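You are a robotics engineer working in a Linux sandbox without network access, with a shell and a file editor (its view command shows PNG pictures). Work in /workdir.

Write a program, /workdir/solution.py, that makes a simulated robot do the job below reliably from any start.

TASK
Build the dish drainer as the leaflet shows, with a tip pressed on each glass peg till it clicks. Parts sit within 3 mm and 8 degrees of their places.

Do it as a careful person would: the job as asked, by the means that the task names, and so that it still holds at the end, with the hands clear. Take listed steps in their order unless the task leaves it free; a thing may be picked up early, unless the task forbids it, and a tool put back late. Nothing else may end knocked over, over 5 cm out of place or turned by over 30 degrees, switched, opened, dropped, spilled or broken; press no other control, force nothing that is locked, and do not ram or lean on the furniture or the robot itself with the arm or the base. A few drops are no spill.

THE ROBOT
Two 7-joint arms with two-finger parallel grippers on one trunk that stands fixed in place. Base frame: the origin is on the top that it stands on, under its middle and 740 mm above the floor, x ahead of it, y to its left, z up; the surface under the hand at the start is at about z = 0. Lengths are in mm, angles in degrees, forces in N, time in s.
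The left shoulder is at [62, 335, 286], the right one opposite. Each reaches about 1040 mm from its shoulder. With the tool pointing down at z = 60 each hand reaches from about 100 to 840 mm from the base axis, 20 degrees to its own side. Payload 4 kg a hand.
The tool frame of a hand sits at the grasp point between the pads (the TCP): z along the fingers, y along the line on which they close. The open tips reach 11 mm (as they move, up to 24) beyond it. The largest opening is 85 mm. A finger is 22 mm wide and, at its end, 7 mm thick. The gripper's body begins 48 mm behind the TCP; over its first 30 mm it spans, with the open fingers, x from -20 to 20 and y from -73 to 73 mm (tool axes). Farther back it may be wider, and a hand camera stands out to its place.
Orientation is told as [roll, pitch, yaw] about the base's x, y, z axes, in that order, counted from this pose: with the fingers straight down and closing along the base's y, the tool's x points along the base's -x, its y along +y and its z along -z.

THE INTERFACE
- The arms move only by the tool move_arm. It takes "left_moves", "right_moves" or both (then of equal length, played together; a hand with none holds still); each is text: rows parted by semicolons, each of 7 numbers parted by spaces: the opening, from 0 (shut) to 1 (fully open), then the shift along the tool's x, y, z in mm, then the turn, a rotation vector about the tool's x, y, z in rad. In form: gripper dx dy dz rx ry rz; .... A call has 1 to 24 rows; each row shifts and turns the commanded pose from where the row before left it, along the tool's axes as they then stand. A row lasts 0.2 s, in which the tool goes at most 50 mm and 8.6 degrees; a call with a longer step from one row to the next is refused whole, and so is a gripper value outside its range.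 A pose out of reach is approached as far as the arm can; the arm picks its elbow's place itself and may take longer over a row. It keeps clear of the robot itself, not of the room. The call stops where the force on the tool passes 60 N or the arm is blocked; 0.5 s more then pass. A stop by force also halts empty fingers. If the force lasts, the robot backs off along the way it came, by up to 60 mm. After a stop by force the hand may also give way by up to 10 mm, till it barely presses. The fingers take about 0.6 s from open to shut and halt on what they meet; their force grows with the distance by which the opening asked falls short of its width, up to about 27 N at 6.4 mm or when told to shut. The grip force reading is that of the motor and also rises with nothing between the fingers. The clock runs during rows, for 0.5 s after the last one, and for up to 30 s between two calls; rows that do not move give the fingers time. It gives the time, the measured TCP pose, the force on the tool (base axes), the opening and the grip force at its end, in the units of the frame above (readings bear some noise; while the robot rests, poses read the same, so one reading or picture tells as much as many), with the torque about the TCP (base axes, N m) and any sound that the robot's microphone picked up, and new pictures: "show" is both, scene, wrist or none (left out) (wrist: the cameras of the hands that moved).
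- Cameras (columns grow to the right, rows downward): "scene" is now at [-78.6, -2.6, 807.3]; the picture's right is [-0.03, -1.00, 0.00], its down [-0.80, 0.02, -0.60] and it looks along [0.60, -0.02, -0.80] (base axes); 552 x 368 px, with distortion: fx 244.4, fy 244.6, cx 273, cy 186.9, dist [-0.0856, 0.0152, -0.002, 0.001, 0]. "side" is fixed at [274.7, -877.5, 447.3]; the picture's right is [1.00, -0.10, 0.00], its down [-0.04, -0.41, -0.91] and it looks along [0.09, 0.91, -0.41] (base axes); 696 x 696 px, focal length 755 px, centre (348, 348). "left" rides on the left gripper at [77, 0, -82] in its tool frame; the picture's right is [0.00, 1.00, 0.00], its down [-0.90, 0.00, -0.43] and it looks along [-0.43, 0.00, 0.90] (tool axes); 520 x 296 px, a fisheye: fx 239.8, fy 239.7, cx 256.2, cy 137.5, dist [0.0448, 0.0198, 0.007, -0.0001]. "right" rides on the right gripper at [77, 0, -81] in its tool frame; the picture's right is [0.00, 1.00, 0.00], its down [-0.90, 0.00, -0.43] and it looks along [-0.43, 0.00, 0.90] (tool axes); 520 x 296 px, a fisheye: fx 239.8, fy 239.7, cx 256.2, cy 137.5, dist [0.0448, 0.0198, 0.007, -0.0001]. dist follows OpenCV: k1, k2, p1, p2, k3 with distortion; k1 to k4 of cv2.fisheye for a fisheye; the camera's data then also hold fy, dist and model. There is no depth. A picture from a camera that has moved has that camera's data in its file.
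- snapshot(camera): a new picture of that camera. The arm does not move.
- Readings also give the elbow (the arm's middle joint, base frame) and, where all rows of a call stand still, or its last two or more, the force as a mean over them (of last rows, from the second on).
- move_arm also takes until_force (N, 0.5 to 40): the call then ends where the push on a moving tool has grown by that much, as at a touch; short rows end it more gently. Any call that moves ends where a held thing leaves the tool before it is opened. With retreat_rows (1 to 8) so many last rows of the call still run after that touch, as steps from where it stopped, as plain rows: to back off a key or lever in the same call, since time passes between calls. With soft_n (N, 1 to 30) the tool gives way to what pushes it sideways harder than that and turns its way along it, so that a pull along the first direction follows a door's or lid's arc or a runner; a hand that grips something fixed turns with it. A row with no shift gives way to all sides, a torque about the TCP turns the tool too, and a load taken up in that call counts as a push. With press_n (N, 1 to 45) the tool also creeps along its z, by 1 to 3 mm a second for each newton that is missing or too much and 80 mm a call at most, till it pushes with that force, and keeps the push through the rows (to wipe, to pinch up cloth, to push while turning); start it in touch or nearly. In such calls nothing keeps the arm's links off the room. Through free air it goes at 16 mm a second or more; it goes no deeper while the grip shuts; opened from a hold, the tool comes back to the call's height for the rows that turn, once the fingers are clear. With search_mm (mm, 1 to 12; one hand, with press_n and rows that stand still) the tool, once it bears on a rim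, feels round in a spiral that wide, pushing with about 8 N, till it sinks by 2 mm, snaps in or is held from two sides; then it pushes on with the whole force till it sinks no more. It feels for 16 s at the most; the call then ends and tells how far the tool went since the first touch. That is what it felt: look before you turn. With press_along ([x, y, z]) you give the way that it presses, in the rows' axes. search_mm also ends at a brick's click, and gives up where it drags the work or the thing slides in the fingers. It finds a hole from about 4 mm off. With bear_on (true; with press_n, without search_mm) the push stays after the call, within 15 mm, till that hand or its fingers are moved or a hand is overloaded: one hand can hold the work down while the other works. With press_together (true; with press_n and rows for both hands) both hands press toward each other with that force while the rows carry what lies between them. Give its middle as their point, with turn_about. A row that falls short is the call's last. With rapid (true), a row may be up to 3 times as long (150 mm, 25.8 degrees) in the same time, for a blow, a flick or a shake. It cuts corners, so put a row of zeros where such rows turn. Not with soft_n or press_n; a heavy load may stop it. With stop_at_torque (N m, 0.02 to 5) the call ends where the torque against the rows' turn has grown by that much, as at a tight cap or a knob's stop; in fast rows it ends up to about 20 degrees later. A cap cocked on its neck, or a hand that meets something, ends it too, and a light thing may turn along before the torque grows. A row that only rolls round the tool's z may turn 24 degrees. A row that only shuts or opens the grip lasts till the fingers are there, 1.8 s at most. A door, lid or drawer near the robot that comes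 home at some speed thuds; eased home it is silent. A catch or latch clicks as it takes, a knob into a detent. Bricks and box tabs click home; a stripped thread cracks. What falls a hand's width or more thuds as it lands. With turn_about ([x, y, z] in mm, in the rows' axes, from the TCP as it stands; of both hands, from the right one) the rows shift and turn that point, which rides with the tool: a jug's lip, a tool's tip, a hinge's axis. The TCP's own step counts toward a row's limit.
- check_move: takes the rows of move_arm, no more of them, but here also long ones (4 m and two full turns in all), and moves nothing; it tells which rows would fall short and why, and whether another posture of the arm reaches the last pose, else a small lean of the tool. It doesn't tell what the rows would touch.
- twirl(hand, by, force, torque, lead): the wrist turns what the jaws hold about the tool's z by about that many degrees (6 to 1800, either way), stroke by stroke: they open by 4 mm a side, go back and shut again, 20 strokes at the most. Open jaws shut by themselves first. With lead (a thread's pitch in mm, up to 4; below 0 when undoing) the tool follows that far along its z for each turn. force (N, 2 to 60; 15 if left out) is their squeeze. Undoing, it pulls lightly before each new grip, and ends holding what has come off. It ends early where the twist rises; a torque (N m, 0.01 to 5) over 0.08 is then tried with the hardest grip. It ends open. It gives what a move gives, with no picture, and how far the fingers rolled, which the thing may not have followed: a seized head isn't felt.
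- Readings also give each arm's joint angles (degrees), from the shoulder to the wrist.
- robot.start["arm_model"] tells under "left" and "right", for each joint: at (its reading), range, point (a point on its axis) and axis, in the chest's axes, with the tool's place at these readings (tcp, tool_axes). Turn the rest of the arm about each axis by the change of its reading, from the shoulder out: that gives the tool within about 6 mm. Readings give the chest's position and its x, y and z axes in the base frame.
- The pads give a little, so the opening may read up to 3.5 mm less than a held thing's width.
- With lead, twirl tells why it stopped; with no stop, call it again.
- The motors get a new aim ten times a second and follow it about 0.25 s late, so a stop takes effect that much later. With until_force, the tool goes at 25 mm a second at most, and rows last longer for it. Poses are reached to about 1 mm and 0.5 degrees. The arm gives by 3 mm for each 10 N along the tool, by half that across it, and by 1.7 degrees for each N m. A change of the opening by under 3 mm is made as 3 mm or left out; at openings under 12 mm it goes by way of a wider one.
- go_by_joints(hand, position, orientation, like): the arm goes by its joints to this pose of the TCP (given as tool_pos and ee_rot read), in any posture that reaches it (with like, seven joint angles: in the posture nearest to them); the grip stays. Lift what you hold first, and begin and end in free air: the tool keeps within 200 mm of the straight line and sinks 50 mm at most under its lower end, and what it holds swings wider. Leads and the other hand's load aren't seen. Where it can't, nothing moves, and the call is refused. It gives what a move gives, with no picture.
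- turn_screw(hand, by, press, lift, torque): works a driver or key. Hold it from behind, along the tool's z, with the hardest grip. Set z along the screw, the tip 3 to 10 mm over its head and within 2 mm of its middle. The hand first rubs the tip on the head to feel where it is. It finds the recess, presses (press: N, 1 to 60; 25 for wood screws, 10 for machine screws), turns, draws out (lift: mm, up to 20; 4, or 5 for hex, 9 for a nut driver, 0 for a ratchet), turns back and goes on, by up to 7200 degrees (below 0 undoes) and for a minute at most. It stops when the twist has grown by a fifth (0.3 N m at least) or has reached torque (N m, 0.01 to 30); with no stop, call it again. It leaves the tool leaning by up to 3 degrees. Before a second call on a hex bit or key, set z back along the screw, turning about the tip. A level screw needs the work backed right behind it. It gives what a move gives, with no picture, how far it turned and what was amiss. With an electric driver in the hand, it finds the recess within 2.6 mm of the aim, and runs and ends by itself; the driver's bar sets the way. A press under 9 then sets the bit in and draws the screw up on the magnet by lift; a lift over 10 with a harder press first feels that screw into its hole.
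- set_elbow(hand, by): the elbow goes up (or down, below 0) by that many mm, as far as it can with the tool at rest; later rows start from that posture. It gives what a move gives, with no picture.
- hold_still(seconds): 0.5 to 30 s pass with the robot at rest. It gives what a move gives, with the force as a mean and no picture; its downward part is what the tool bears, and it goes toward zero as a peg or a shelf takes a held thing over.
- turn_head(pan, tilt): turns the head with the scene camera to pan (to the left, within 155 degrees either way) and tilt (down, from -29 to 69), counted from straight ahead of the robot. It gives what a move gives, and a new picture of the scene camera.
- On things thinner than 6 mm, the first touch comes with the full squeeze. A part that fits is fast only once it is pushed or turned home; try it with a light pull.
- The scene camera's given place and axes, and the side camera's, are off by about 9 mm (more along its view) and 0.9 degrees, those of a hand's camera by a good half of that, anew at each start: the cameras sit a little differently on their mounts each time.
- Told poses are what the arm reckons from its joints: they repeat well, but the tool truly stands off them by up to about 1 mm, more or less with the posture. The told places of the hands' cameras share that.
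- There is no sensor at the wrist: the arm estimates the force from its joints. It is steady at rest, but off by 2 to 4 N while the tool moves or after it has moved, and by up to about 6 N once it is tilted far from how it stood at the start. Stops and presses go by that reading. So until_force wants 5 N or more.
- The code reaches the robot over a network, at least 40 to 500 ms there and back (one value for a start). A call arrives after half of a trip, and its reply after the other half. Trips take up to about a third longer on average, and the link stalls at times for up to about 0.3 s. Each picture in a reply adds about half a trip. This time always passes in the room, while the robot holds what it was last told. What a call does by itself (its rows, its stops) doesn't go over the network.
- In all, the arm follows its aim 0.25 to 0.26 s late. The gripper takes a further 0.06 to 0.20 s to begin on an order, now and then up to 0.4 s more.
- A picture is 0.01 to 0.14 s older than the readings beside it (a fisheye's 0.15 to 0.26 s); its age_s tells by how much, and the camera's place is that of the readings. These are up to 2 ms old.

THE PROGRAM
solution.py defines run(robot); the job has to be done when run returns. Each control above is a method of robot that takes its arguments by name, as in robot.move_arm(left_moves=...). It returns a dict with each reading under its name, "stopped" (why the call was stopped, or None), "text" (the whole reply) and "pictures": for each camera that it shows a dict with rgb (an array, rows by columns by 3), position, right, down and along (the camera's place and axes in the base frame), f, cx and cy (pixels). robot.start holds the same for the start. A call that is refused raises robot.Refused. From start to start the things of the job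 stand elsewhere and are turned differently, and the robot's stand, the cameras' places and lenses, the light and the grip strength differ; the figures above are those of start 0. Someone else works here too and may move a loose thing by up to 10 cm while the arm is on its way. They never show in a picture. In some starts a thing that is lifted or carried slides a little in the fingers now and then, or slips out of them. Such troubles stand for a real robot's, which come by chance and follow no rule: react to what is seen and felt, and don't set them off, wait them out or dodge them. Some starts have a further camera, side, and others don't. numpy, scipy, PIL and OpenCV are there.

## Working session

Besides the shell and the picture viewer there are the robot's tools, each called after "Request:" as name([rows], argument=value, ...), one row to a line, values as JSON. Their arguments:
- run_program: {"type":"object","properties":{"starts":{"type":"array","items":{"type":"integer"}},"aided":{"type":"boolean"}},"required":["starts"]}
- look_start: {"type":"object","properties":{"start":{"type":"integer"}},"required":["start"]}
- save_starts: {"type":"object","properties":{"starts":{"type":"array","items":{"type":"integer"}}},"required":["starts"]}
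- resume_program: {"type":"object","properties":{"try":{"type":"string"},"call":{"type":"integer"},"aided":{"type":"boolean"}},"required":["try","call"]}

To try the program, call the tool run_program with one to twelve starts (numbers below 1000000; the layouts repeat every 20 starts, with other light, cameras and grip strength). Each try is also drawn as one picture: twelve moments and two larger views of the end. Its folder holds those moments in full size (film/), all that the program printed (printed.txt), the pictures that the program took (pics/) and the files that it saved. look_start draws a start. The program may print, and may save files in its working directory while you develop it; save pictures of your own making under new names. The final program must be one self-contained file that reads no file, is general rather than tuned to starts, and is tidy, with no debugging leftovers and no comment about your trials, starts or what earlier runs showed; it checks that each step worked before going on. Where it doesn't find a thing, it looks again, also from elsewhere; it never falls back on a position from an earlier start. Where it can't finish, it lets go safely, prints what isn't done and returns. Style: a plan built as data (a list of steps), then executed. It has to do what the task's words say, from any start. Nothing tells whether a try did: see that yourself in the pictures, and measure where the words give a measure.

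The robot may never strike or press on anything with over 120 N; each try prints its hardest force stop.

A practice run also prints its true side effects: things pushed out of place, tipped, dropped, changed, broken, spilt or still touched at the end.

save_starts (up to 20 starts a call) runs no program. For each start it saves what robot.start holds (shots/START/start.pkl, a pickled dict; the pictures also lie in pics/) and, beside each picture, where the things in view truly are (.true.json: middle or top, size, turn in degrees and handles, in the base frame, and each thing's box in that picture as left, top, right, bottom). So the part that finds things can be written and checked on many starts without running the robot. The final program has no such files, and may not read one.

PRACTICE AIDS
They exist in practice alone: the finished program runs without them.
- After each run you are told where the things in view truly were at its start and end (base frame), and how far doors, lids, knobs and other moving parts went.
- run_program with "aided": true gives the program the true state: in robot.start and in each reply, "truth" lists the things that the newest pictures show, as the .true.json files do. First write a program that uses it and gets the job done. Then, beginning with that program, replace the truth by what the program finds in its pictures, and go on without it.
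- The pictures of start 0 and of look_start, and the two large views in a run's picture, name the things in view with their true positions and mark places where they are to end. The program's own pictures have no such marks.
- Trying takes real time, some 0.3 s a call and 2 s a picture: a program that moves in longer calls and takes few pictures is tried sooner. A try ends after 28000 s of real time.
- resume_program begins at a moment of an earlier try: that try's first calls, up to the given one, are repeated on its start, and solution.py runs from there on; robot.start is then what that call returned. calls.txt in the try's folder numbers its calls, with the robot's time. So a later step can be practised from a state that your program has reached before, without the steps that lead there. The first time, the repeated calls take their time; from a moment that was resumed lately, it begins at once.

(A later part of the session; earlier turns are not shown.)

View /workdir/v/m.png

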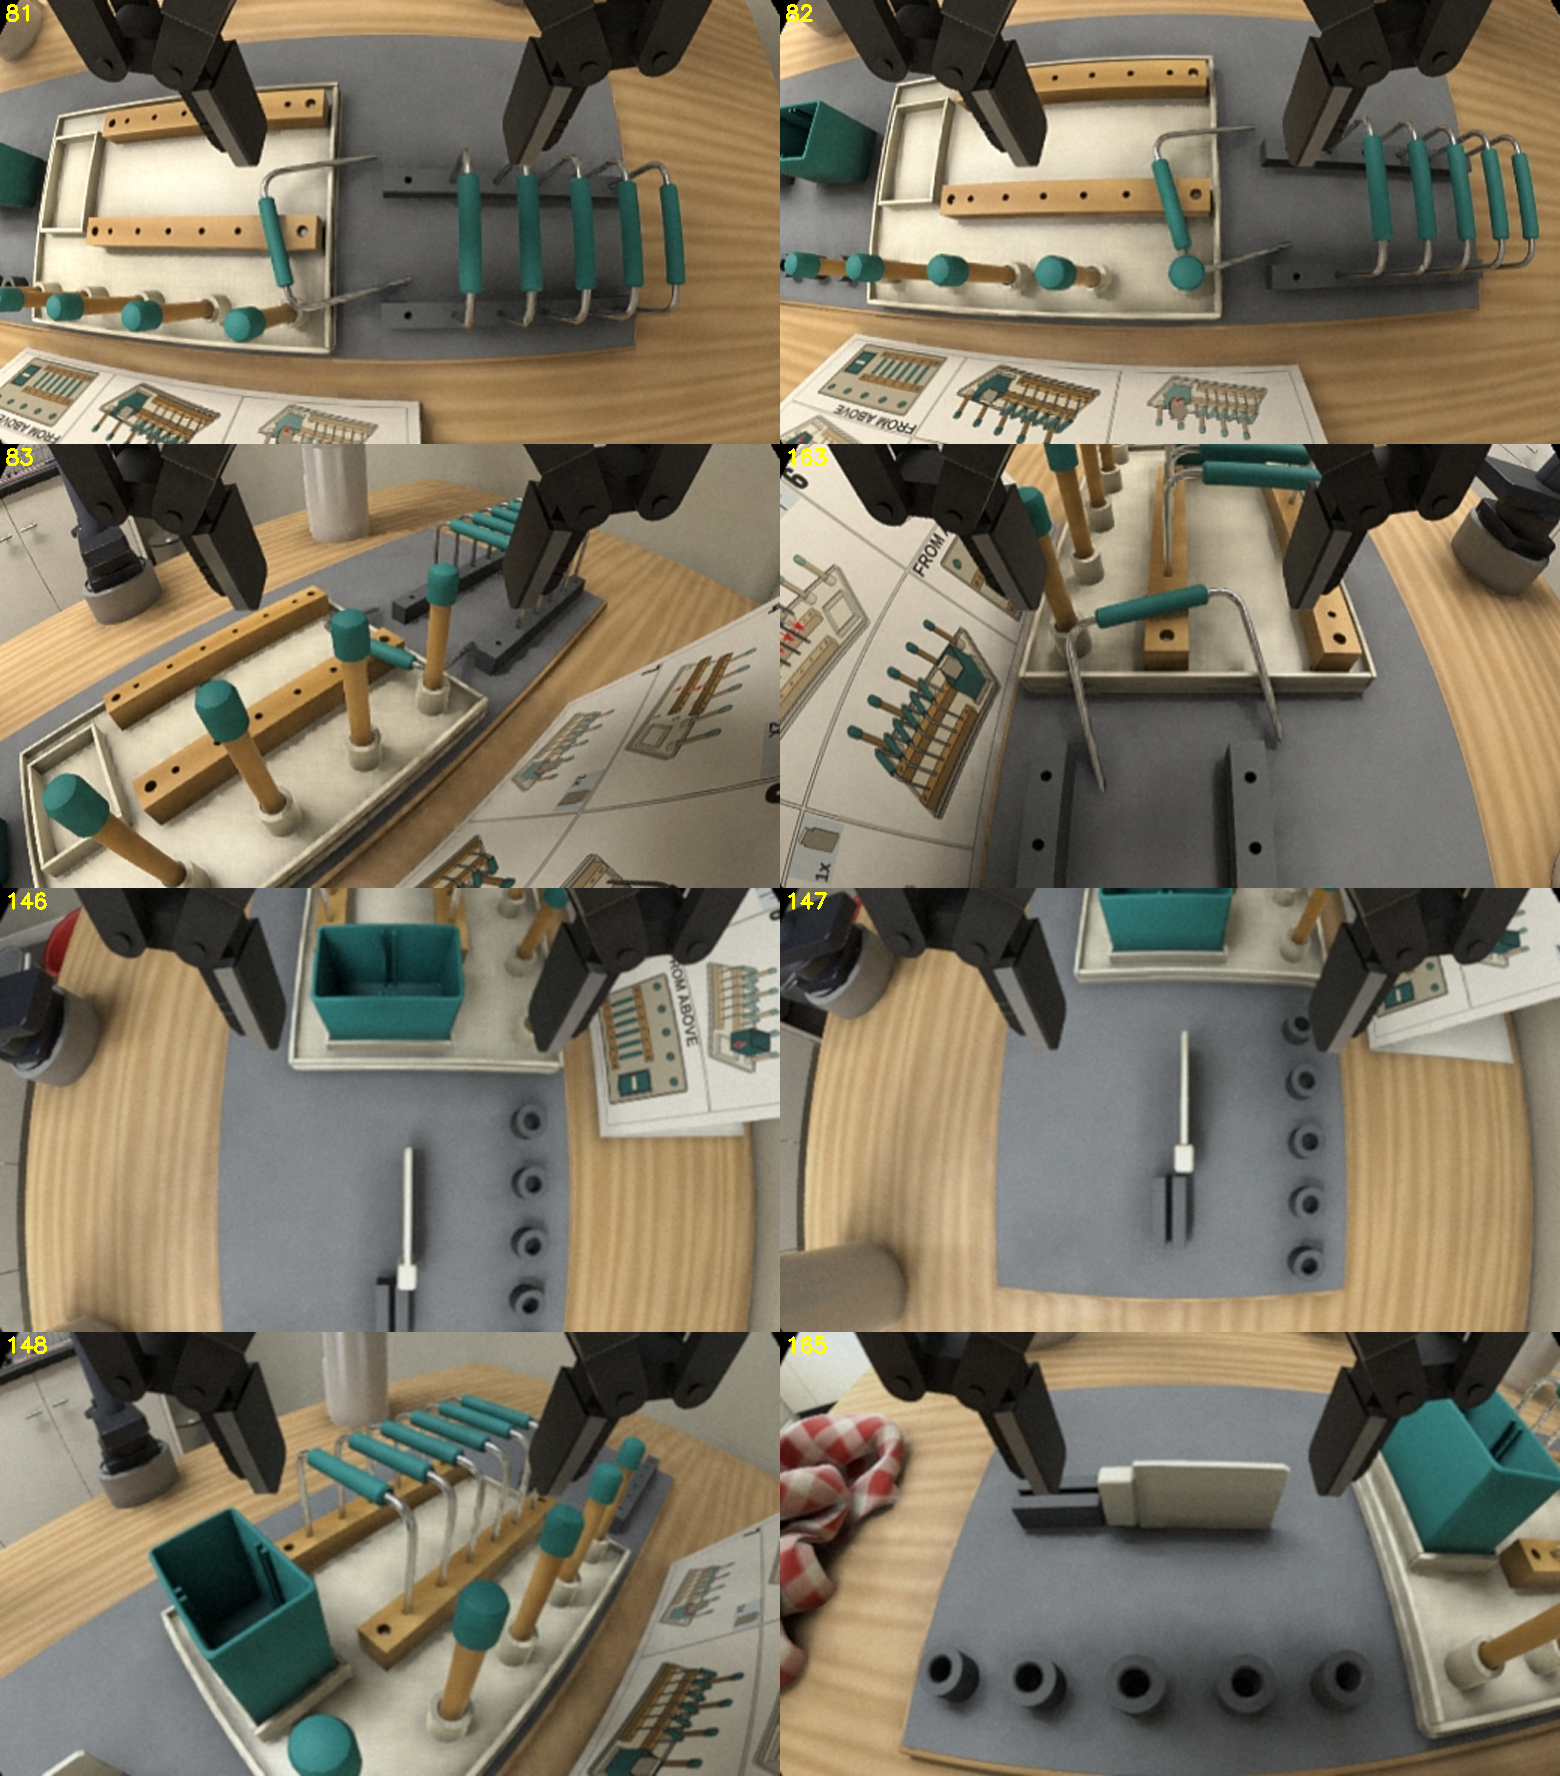

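```bash
cd /workdir && wc -l src/*.py && cat src/a_geometry.py src/b_models.py
```

```text
   216 src/a_geometry.py
   107 src/b_models.py
    82 src/b_parts.py
    16 src/b_plan.py
   192 src/c_vision.py
   230 src/d_arm.py
   471 src/e_scene.py
   178 src/f_paths.py
   191 src/g_looking.py
    85 src/h_choosing.py
   234 src/i_handling.py
   134 src/j_job.py
   105 src/z_dev.py
  2241 total
import itertools
from collections import namedtuple

import cv2
import numpy as np
from scipy.optimize import linprog
from scipy.spatial.transform import Rotation

# ---------------------------------------------------------------- poses (4 x 4, mm)

X, Y, Z = np.eye(3)


def unit(v):
    v = np.asarray(v, float)
    return v / (np.linalg.norm(v, axis=-1, keepdims=True) + 1e-12)


def pose(at=(0, 0, 0), axes=np.eye(3)):
    T = np.eye(4)
    T[:3, :3], T[:3, 3] = axes, at
    return T


def shift(x=0.0, y=0.0, z=0.0):
    return pose((x, y, z))


def turn(axis, degrees):
    return pose(axes=cv2.Rodrigues(np.asarray(axis, float) * np.radians(degrees))[0])


def inverse(T):
    return pose(-T[:3, :3].T @ T[:3, 3], T[:3, :3].T)


def carry(T, points):
    return np.asarray(points, float) @ T[:3, :3].T + T[:3, 3]


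def twist_of(T):
    """A pose as six numbers: its shift and its rotation vector."""
    return np.r_[T[:3, 3], Rotation.from_matrix(T[:3, :3]).as_rotvec()]


def from_twist(v):
    return pose(v[:3], cv2.Rodrigues(np.array(v[3:], float))[0])


def gap_between(A, B):
    """Distance in mm and angle in degrees between two poses."""
    v = twist_of(inverse(A) @ B)
    return np.linalg.norm(v[:3]), np.degrees(np.linalg.norm(v[3:]))


def axes_along(z, x=X):
    """Axes with this z, and with x as near to the given one as it can be."""
    z = unit(z)
    y = np.cross(z, x)
    y = unit(y if np.linalg.norm(y) > 1e-6 else np.cross(z, Y))
    return np.column_stack([np.cross(y, z), y, z])


# ---------------------------------------------------------------- solid models

BOX, ROD, BALL, DISC = range(4)
Solid = namedtuple("Solid", "kind centre axes half colour")


def box(xs, ys, zs, colour):
    span = np.array([xs, ys, zs], float)
    return Solid(BOX, span.mean(1), np.eye(3), abs(span[:, 1] - span[:, 0]) / 2, colour)


def rod(start, end, radius, colour):
    start, end = np.array(start, float), np.array(end, float)
    half = (radius, radius, np.linalg.norm(end - start) / 2)
    return Solid(ROD, (start + end) / 2, axes_along(end - start), half, colour)


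def post(x, y, zs, radius, colour):
    return rod((x, y, zs[0]), (x, y, zs[1]), radius, colour)


def ball(centre, half, colour):
    return Solid(BALL, centre, np.eye(3), half, colour)


def mouth(centre, normal, radius, colour):
    """The dark opening of a hole, as a disc just over its face."""
    return Solid(DISC, np.add(centre, 0.03 * unit(normal)), axes_along(normal), (radius, radius, 0.01), colour)


def fence(x, y, half_x, half_y, wall, zs, colour, radius=0.0):
    """Four walls round a rectangle, given by its outer size and the outer radius of its corners."""
    long, short = half_x - radius, half_y - max(radius, wall)
    solids = ([box((x - long, x + long), (y + s * (half_y - wall), y + s * half_y), zs, colour) for s in (-1, 1)]
              + [box((x + s * (half_x - wall), x + s * half_x), (y - short, y + short), zs, colour) for s in (-1, 1)])
    for degrees in np.arange(22.5, 360, 45) if radius else ():
        axes = turn(Z, degrees)[:3, :3]
        centre = (x, y, np.mean(zs)) + np.sign(axes[:, 0]) * (long, short, 0) + (0.96 * radius - wall / 2) * axes[:, 0]
        solids.append(Solid(BOX, centre, axes, (wall / 2, 0.39 * radius, np.ptp(zs) / 2), colour))
    return solids


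class Model:
    """A set of convex solids that can be moved, joined, looked at and measured against."""

    def __init__(self, kind, centre, axes, half, colour):
        self.kind, self.centre, self.axes, self.half, self.colour = kind, centre, axes, half, colour

    @classmethod
    def of(cls, solids):
        return cls(*(np.array(column) for column in zip(*solids)))

    @classmethod
    def joined(cls, models):
        return cls(*(np.concatenate(column) for column in zip(*(m.columns() for m in models))))

    def columns(self):
        return self.kind, self.centre, self.axes, self.half, self.colour

    def only(self, chosen):
        return Model(*(column[chosen] for column in self.columns()))

    def at(self, T):
        return Model(self.kind, carry(T, self.centre), T[:3, :3] @ self.axes, self.half, self.colour)

    def cast(self, eye, rays):
        """For each ray from the eye: distance to the first solid, its index (or -1) and its normal there."""
        to = self.centre - eye
        along = rays @ to.T
        reach = (self.half ** 2).sum(1)
        i, j = np.nonzero(((to ** 2).sum(1) - along ** 2 < reach) & (along > -np.sqrt(reach)))
        o = (np.einsum("nab,na->nb", self.axes, -to) / self.half)[j]
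        d = np.einsum("nab,na->nb", self.axes[j], rays[i]) / self.half[j] + 1e-12
        kind = self.kind[j][:, None]
        curved = (kind == BALL) | ((kind != BOX) & (np.arange(3) < 2))
        near = np.where(curved, -np.inf, (-np.sign(d) - o) / d)
        far = np.where(curved, np.inf, (np.sign(d) - o) / d)
        a, b, c = (d * d * curved).sum(1) + 1e-18, (o * d * curved).sum(1), (o * o * curved).sum(1) - 1
        root = np.sqrt(np.maximum(b * b - a * c, 0))
        enter = np.maximum(near.max(1), (-b - root) / a)
        hit = np.nonzero((enter < np.minimum(far.min(1), (-b + root) / a)) & (enter > 0))[0]
        hit = hit[np.argsort(-enter[hit])]
        spot = o[hit] + d[hit] * enter[hit, None]
        flat = near[hit] >= enter[hit, None]
        facing = np.where(flat.any(1, keepdims=True), flat, curved[hit]) * spot / self.half[j[hit]]
        distance, index, normal = np.full(len(rays), np.inf), np.full(len(rays), -1), np.zeros((len(rays), 3))
        distance[i[hit]], index[i[hit]] = enter[hit], j[hit]
        normal[i[hit]] = unit(np.einsum("nab,nb->na", self.axes[j[hit]], facing))
        return distance, index, normal

    def outline(self, eye, spacing):
        """Points and tangents along the solids' edges and, as the eye sees them, their silhouettes."""
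        points, tangents = [], []
        for kind, centre, axes, half in zip(self.kind, self.centre, self.axes, self.half):
            step = spacing * np.linalg.norm(centre - eye)
            seen_from = axes.T @ (eye - centre) / half
            curves = []

            def line(middle, k):
                n = max(1, int(2 * half[k] / step))
                curves.append((middle + np.outer((np.arange(n) + 0.5) * 2 / n - 1, np.eye(3)[k]),
                               np.tile(np.eye(3)[k], (n, 1))))

            def ring(middle, u, v):
                n = 4 * max(3, int(1.6 * half[0] / step))
                angle = (np.arange(n)[:, None] + 0.5) * 2 * np.pi / n
                curves.append((middle + np.cos(angle) * u + np.sin(angle) * v, np.cos(angle) * v - np.sin(angle) * u))

            if kind == BOX:
                for k, s, t in itertools.product(range(3), (-1, 1), (-1, 1)):
                    if s * seen_from[(k + 1) % 3] > 1 or t * seen_from[(k + 2) % 3] > 1:
                        line(np.roll([0.0, s, t], k), k)
            elif kind == BALL:
                far = max(np.linalg.norm(seen_from), 1.01)
                u, v, w = axes_along(seen_from).T
                ring(w / far, *(np.sqrt(1 - 1 / far ** 2) * np.array([u, v])))
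            else:
                ring(Z, X, Y)
                far = np.linalg.norm(seen_from[:2])
                if kind == ROD:
                    ring(-Z, X, Y)
                    for s in (-1, 1) if far > 1 else ():
                        angle = np.arctan2(seen_from[1], seen_from[0]) + s * np.arccos(1 / far)
                        line(np.array([np.cos(angle), np.sin(angle), 0]), 2)
            for p, t in curves:
                points.append(centre + (p * half) @ axes.T)
                tangents.append((t * half) @ axes.T)
        return np.vstack(points), unit(np.vstack(tangents))

    def clearance(self, points):
        """Distance of each point from the nearest solid, below zero inside."""
        q = abs(np.einsum("nab,pna->pnb", self.axes, points[:, None] - self.centre))
        round_ = self.kind != BOX
        q[:, round_, 0] = np.hypot(q[:, round_, 0], q[:, round_, 1])
        q[:, round_, 1] = -1e3
        q -= self.half
        return (np.linalg.norm(np.maximum(q, 0), axis=2) + np.minimum(q.max(2), 0)).min(1)


def ball_gap(balls, solids):
    """The least room between balls (x, y, z, radius) and a model."""
    low, high = balls[:, :3].min(0), balls[:, :3].max(0)
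    size = np.einsum("nab,nb->na", abs(solids.axes), solids.half) + 110
    near = solids.only(((solids.centre + size > low) & (solids.centre - size < high)).all(1))
    return (near.clearance(balls[:, :3]) - balls[:, 3]).min() if len(near.kind) else 60.0


def balls_at(T, balls):
    return np.column_stack([carry(T, balls[:, :3]), balls[:, 3]])


def as_solids(balls):
    return Model.of([ball(b[:3], (b[3],) * 3, UNKNOWN) for b in balls if b[3] > 8])
# ---------------------------------------------------------------- the kit, the room and the hands

CREAM, MAT, SLATE, WOOD = (222, 220, 208), (116, 119, 131), (72, 72, 78), (178, 140, 96)
TEAL, DEEP_TEAL, BAMBOO, STEEL = (42, 138, 134), (22, 78, 78), (205, 155, 80), (150, 145, 140)
HOLE, SHADE, BLACK, RED = (45, 38, 30), (95, 94, 86), (32, 31, 30), (170, 50, 45)
UNKNOWN = (np.nan,) * 3

# The kit's frame lies on the table under the tray's middle, x toward the leaflet.
MAT_TOP, TRAY_FLOOR, SOCKET_TOP, PIN_TOP, FENCE_TOP = 11.0, 21.0, 42.0, 35.0, 34.4
BOARD_X, BOARD_Y, TRAY_X, TRAY_Y = (-174, 118), (-418, 418), 108, 156
SOCKETS = [(78, 64 * k) for k in (2, 1, 0, -1, -2)]
RAIL_XS, RAIL_Y, PIN_SPAN = (20, -80), 42, 96
POT_XY = (-30, -112)
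HOOP_HOLES = [31 * (k - 2.5) for k in range(6)]
PEG_STANDS = [(77.5, -200 - 47 * k) for k in range(5)]
HOOP_STANDS = [(29.5, 212 + 34 * k) for k in range(6)]
DIVIDER_STAND = (-27.5, -345)

UNFENCED_TRAY = Model.of(
    [box((-TRAY_X, TRAY_X), (-TRAY_Y, TRAY_Y), (MAT_TOP, TRAY_FLOOR), CREAM)]
    + fence(0, 0, TRAY_X, TRAY_Y, 3.7, (TRAY_FLOOR, 28.3), CREAM)
    + [post(x, y, (TRAY_FLOOR, SOCKET_TOP), 10.7, CREAM) for x, y in SOCKETS]
    + [mouth((x, y, SOCKET_TOP), Z, 6.1, SHADE) for x, y in SOCKETS]
    + [post(x, RAIL_Y + s * PIN_SPAN, (TRAY_FLOOR, PIN_TOP), 3.7, CREAM) for x in RAIL_XS for s in (-1, 1)])
TRAY = Model.joined([UNFENCED_TRAY, Model.of(fence(*POT_XY, 48.85, 31.85, 3.2, (TRAY_FLOOR, FENCE_TOP), CREAM))])
BOARD = Model.of(
    [box(BOARD_X, BOARD_Y, (0, MAT_TOP - 1), WOOD),
     box(np.add(BOARD_X, (2, -2)), np.add(BOARD_Y, (2, -2)), (MAT_TOP - 1, MAT_TOP), MAT)]
    + [post(x, y, (MAT_TOP, 29), 12.6, SLATE) for x, y in PEG_STANDS]
    + [box((x - 9, x + 9), (194, 402), (MAT_TOP, 31), SLATE) for x in (-20.5, 79.5)]
    + [box(DIVIDER_STAND[0] + s * np.array([2.4, 12]), DIVIDER_STAND[1] + np.array([-25.6, 25.6]), (MAT_TOP, 31), SLATE)
       for s in (-1, 1)])
KIT = Model.joined([TRAY, BOARD])
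TABLE_X, TABLE_Y = (-430, 360), (-720, 720)
TABLE = Model.of([box(TABLE_X, TABLE_Y, (-40, 0), WOOD)])
ROOM = Model.joined([
    Model.of([box((365, 600), (-1500, 1500), (-40, 1500), UNKNOWN),
              box((-1500, 600), (725, 900), (-40, 1500), UNKNOWN),
              box((-50, 600), (-1500, -740), (-40, 700), UNKNOWN),
              box((325, 400), (-218, 218), (0, 245), UNKNOWN), box((200, 330), (-218, 218), (0, 55), UNKNOWN)]),
    Model.of([box((0, 318), (-218, 218), (-12, 0), UNKNOWN)]).at(shift(149) @ turn(Y, -54))])
TRUNK = Model.of([post(0, 0, (0, 85), 50, UNKNOWN), box((-90, 72), (-28, 28), (60, 114), UNKNOWN),
                  rod((0, 0, 100), (-130, 0, 700), 25, UNKNOWN), ball((-110, 0, 790), (70, 70, 70), UNKNOWN)])

FULL_OPENING = 85.0


def finger_end(opening):
    """How far the fingers reach beyond the TCP at this opening."""
    return 24.0 - 57.15 + np.sqrt(57.15 ** 2 - (opening / 2 - 5.3) ** 2)


def finger_model(opening):
    """The two pads as the hand's camera sees them."""
    end, y = finger_end(opening), opening / 2
    return Model.of([box((-10.8, 8.7), (s * y, s * (y + 7.6)), (end - 37, end), BLACK) for s in (-1, 1)])


def hand_mask(opening):
    """What else of the hand hides things from a camera."""
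    end, y = finger_end(opening), opening / 2
    return Model.of([box((-21, 21), (-62, 62), (-140, -52), UNKNOWN)]
                    + [box((-8, 8), (s * (y + 7), s * (y + 16)), (end - 45, end - 7), UNKNOWN) for s in (-1, 1)]
                    + [box((-21, 21), (s * max(y - 6, 4), s * (y + 42)), (-60, end - 39), UNKNOWN) for s in (-1, 1)])


def hand_balls(opening):
    """The hand as rows of x, y, z, radius in the tool's frame: the fingers, and the rest."""
    end, y = finger_end(opening), opening / 2
    finger = ([(x, y + 3.6, end - z, 3.6) for x in (-7.4, 0, 7.4) for z in (3.6, 10, 18, 26, 34)]
              + [(x, y + out, end, 0) for x in (-11, 11) for out in (0, 7.2)]
              + [(0, y + 7, end - 11, 5), (0, y + 8, end - 19, 6), (0, y + 9, end - 28, 6.5)])
    link = ([(x, y + 13, end - 47, 11) for x in (-7, 7)]
            + [(0, y + 22, end - 52, 12), (0, 21 + 0.6 * y, -58, 19), (0, 36 + 0.5 * y, -62, 16),
               (0, 49 + 0.12 * y, -66 - 0.5 * y, 14), (0, 30, -92, 20)])
    body = ([(0, 0, -68, 20), (0, 0, -105, 40), (0, 0, -140, 41), (0, 0, -180, 42), (0, 0, -220, 44), (0, 0, -260, 46),
             (88, 0, -94, 21), (60, 0, -108, 12), (-48, 0, -100, 19), (-48, 0, -124, 19)]
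            + [(56, side, -164, 24) for side in (-28, 0, 28)])
    mirror = (1, -1, 1, 1)
    return np.vstack([finger, np.multiply(finger, mirror)]), np.vstack([link, np.multiply(link, mirror), body])


# ---------------------------------------------------------------- the parts, each upright with its foot at z = 0

def hoop_solids():
    solids = [rod((-31.5, 0, 92), (31.5, 0, 92), 6, TEAL)]
    for s in (-1, 1):
        bends = [(50 * s, 0, 0), (50 * s, 0, 80), (46.5 * s, 0, 88.5), (38 * s, 0, 92), (31.5 * s, 0, 92)]
        solids += [rod(a, b, 2.3, STEEL) for a, b in zip(bends, bends[1:])]
    return solids


PEG_MODEL = Model.of([post(0, 0, (0, 88.4), 5.85, BAMBOO), post(0, 0, (88.4, 97.6), 3.9, BAMBOO)])
TIP_MODEL = Model.of([post(0, 0, (0, 15), 8.4, TEAL), ball((0, 0, 15), (8.39, 8.39, 5.3), TEAL),
                      mouth((0, 0, 0), -Z, 4.2, (8, 25, 25))])
RAIL_MODEL = Model.of([box((-12.1, 12.1), (-106, 106), (0, 22), BAMBOO)]
                      + [mouth((0, y, 22), Z, 2.45, HOLE) for y in HOOP_HOLES]
                      + [mouth((0, s * PIN_SPAN, z), n, 3.9, HOLE) for s in (-1, 1) for z, n in ((22, Z), (0, -Z))])
HOOP_MODEL = Model.of(hoop_solids())
POT_MODEL = Model.of(fence(0, 0, 45, 28, 2.5, (0, 77.6), TEAL, 6)
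                     + fence(0, 0, 42.5, 25.5, 0.2, (4, 77.4), DEEP_TEAL, 3.5)
                     + [box((-42.5, 42.5), (-25.5, 25.5), zs, colour)
                        for zs, colour in (((0, 1), TEAL), ((1, 4), np.multiply(DEEP_TEAL, 0.7)))]
                     + [box((s * 2.65, s * 4.75), (t * 25.5, t * 21.1), zs, colour) for s in (-1, 1) for t in (-1, 1)
                        for zs, colour in (((4, 75.9), DEEP_TEAL), ((75.9, 76), TEAL))])
DIVIDER_MODEL = Model.of([box((-5.85, 5.85), (-17.6, 17.6), (76, 94), CREAM),
                          box((-1.85, 1.85), (-24.2, 24.2), (0, 76), CREAM)])
```

```bash
cd /workdir && cat src/b_parts.py src/b_plan.py
```

```text
# ---------------------------------------------------------------- how each part can lie and be held

# T: the tool in the part's frame; play: degrees by which the part may stand askew about the tool's x.
Grasp = namedtuple("Grasp", "T width opening cost play")
STEEP = (0, 15, -15, 30, -30, 45, -45)
SLANTED = (45, -45, 55, -55)
CROSSWISE = (90, -90, 70, -70, 110, -110)
OVERTURNED = (135, -135)


def pinches(point, closing, width, spare, pasts, tilts=STEEP, sides=(0,), approach=-Z, cost=0.0, play=0.4):
    """Grasps with this point between the pads, the fingers' ends so far past it and their middle beside it."""
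    grasps = []
    for tilt, past, side in itertools.product(tilts, pasts, sides):
        z = carry(turn(closing, tilt), approach)
        T = pose(point, np.column_stack([np.cross(closing, z), closing, z])) @ shift(side, 0, past - finger_end(width))
        price = cost + 0.02 * min(abs(tilt), 60) + 0.02 * abs(side) + 0.5 * (1 - (past + 1) / (max(pasts) + 1))
        grasps.append(Grasp(T, width, min(width + spare, FULL_OPENING), price, play))
    return grasps


def thinned(points, cell):
    return points[np.unique(np.round(points / cell), axis=0, return_index=True)[1]]


def edge_points(model):
    return thinned(np.vstack([model.outline(1e4 * eye, 5e-4)[0] for eye in (*np.eye(3), *-np.eye(3))]), 1.5)


class Kind:
    """A sort of part. Its rests are the ways it can lie, the handiest first; it may be set down in the first few."""

    def __init__(self, name, count, model, colour, turns, rests, handy, grasps):
        self.name, self.count, self.model, self.colour = name, count, model, colour
        self.symmetries = [turn(Z, 360 * k / turns) for k in range(turns)]
        self.round = turns > 2
        self.hull, self.tinted = edge_points(model), edge_points(model.only((model.colour == colour).all(1)))
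        self.middle = (self.hull.min(0) + self.hull.max(0)) / 2
        self.foot = self.hull[self.hull[:, 2] < 1]
        self.size = np.linalg.norm(np.ptp(self.hull, axis=0))
        self.skin = np.pad(thinned(self.hull, 14), ((0, 0), (0, 1)), constant_values=3)
        self.rests = [rest @ shift(*-self.middle) for rest in rests]
        self.handy = self.rests[:handy]
        self.grasps = [grasp for grasp in sorted(grasps, key=lambda grasp: grasp.cost)
                       if ball_gap(balls_at(grasp.T, hand_balls(grasp.width)[1]), model) > 0]

    def nearest(self, T, like):
        """Of the poses that look the same as this one, the nearest to another."""
        if self.round:
            return pose(T[:3, 3], axes_along(T[:3, 2], like[:3, 0]))
        return min((T @ symmetry for symmetry in self.symmetries), key=lambda S: gap_between(S, like)[1])


UPRIGHT, UPSIDE_DOWN = np.eye(4), turn(Y, 180)

PEG = Kind("glass peg", 5, PEG_MODEL, BAMBOO, 12, [UPRIGHT, turn(Y, 90)], 2,
           pinches((0, 0, 70), Y, 11.7, 16, (28, 20, 12), tilts=(0, 15, -15, 30, -30))
           + pinches((0, 0, 65), Y, 11.7, 16, (3,), tilts=SLANTED, sides=(-8, 8))
           + pinches((0, 0, 50), Y, 11.7, 16, (3,), tilts=CROSSWISE[:2]))
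TIP = Kind("peg tip", 5, TIP_MODEL, TEAL, 12, [UPRIGHT, turn(Y, 90), UPSIDE_DOWN], 3,
           pinches((0, 0, 8), Y, 16.8, 14, (5.5, 3, 1), tilts=(0, 15, -15, 30, -30))
           + pinches((0, 0, 12.5), Y, 16.8, 14, (2,), tilts=SLANTED, sides=(-2.9, 2.9))
           + pinches((0, 0, 5), Y, 16.8, 14, (2,), tilts=OVERTURNED, sides=(-4.5, 4.5))
           + pinches((0, 0, 8), Y, 16.8, 14, (4,), tilts=CROSSWISE + (180, 160, -160))
           + pinches((0, 0, 8), Y, 16.8, 6, (4.5,), tilts=(0,), cost=0.8)
           + pinches((0, 0, 12.5), Y, 16.8, 6, (2,), tilts=SLANTED, sides=(-2.9, 2.9), cost=0.8))
RAIL = Kind("bamboo rail", 2, RAIL_MODEL, BAMBOO, 2, [UPRIGHT, turn(X, 90), turn(Y, 90), UPSIDE_DOWN], 2,
            [grasp for y in (-15, 15, 45, -45, 75, -75)
             for grasp in pinches((0, y, 12), X, 24.2, 10, (7, 3, 0), cost=0.01 * abs(y + 15))]
            + [grasp for closing, approach, width in ((X, Z, 24.2), (Z, X, 22), (-Z, X, 22)) for y in (-55, 55)
               for grasp in pinches((0, y, 11), closing, width, 14, (2,), SLANTED, approach=approach, cost=1)])
HOOP = Kind("plate hoop", 6, HOOP_MODEL, TEAL, 2, [UPRIGHT, turn(X, 90)], 0,
            pinches((0, 0, 92), Y, 12, 8, (8, 5), tilts=(0, 15, -15, 30, -30), play=2.5)
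            + [grasp for x in (-50, 50) for grasp in
               pinches((x, 0, 68), X, 4.6, 14, (2,), tilts=SLANTED, sides=(-8.5, 8.5), cost=1)])
POT = Kind("cutlery pot", 1, POT_MODEL, TEAL, 2, [UPRIGHT, turn(X, 90), turn(Y, 90), UPSIDE_DOWN], 3,
           pinches((0, 0, 64), Y, 56, 16, (12, 5), tilts=STEEP + OVERTURNED)
           + [grasp for s in (-1, 1) for grasp in pinches((s * 43.75, 0, 70), X, 2.5, 16, (8, 4), cost=1.2)])
DIVIDER = Kind("pot divider", 1, DIVIDER_MODEL, CREAM, 2, [UPRIGHT, turn(Y, 90)], 0,
               pinches((0, 0, 86), X, 11.7, 14, (7, 4), tilts=(0, 15, -15, 30, -30))
               + pinches((0, 0, 86), Y, 35.2, 12, (3,), tilts=STEEP + SLANTED, sides=(0, -8, 8), cost=1))
KINDS = [PEG, TIP, RAIL, HOOP, POT, DIVIDER]
# ---------------------------------------------------------------- the plan, in the leaflet's order

# place: the part's pose in the kit's frame; depth: how far it goes in; hosts: the steps whose parts take it.
Slot = namedtuple("Slot", "name kind place depth hosts clicks", defaults=((), False))

SEATED, STAND_DEPTH = 2.5, 19
STANDS = {PEG: PEG_STANDS, HOOP: HOOP_STANDS, DIVIDER: [DIVIDER_STAND]}
PLAN = (
    [Slot(f"peg {k + 1}", PEG, shift(x, y, TRAY_FLOOR), 21) for k, (x, y) in enumerate(SOCKETS)]
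    + [Slot(f"tip {k + 1}", TIP, shift(x, y, TRAY_FLOOR + 88.4), 9.2, (f"peg {k + 1}",), clicks=True)
       for k, (x, y) in enumerate(SOCKETS)]
    + [Slot(f"rail {k + 1}", RAIL, shift(x, RAIL_Y, TRAY_FLOOR), 14) for k, x in enumerate(RAIL_XS)]
    + [Slot(f"hoop {k + 1}", HOOP, shift(np.mean(RAIL_XS), RAIL_Y + y, 27), 16, ("rail 1", "rail 2"))
       for k, y in enumerate(HOOP_HOLES)]
    + [Slot("pot", POT, shift(*POT_XY, TRAY_FLOOR), 13.4),
       Slot("divider", DIVIDER, shift(*POT_XY, TRAY_FLOOR + 4), 72, ("pot",))])
```

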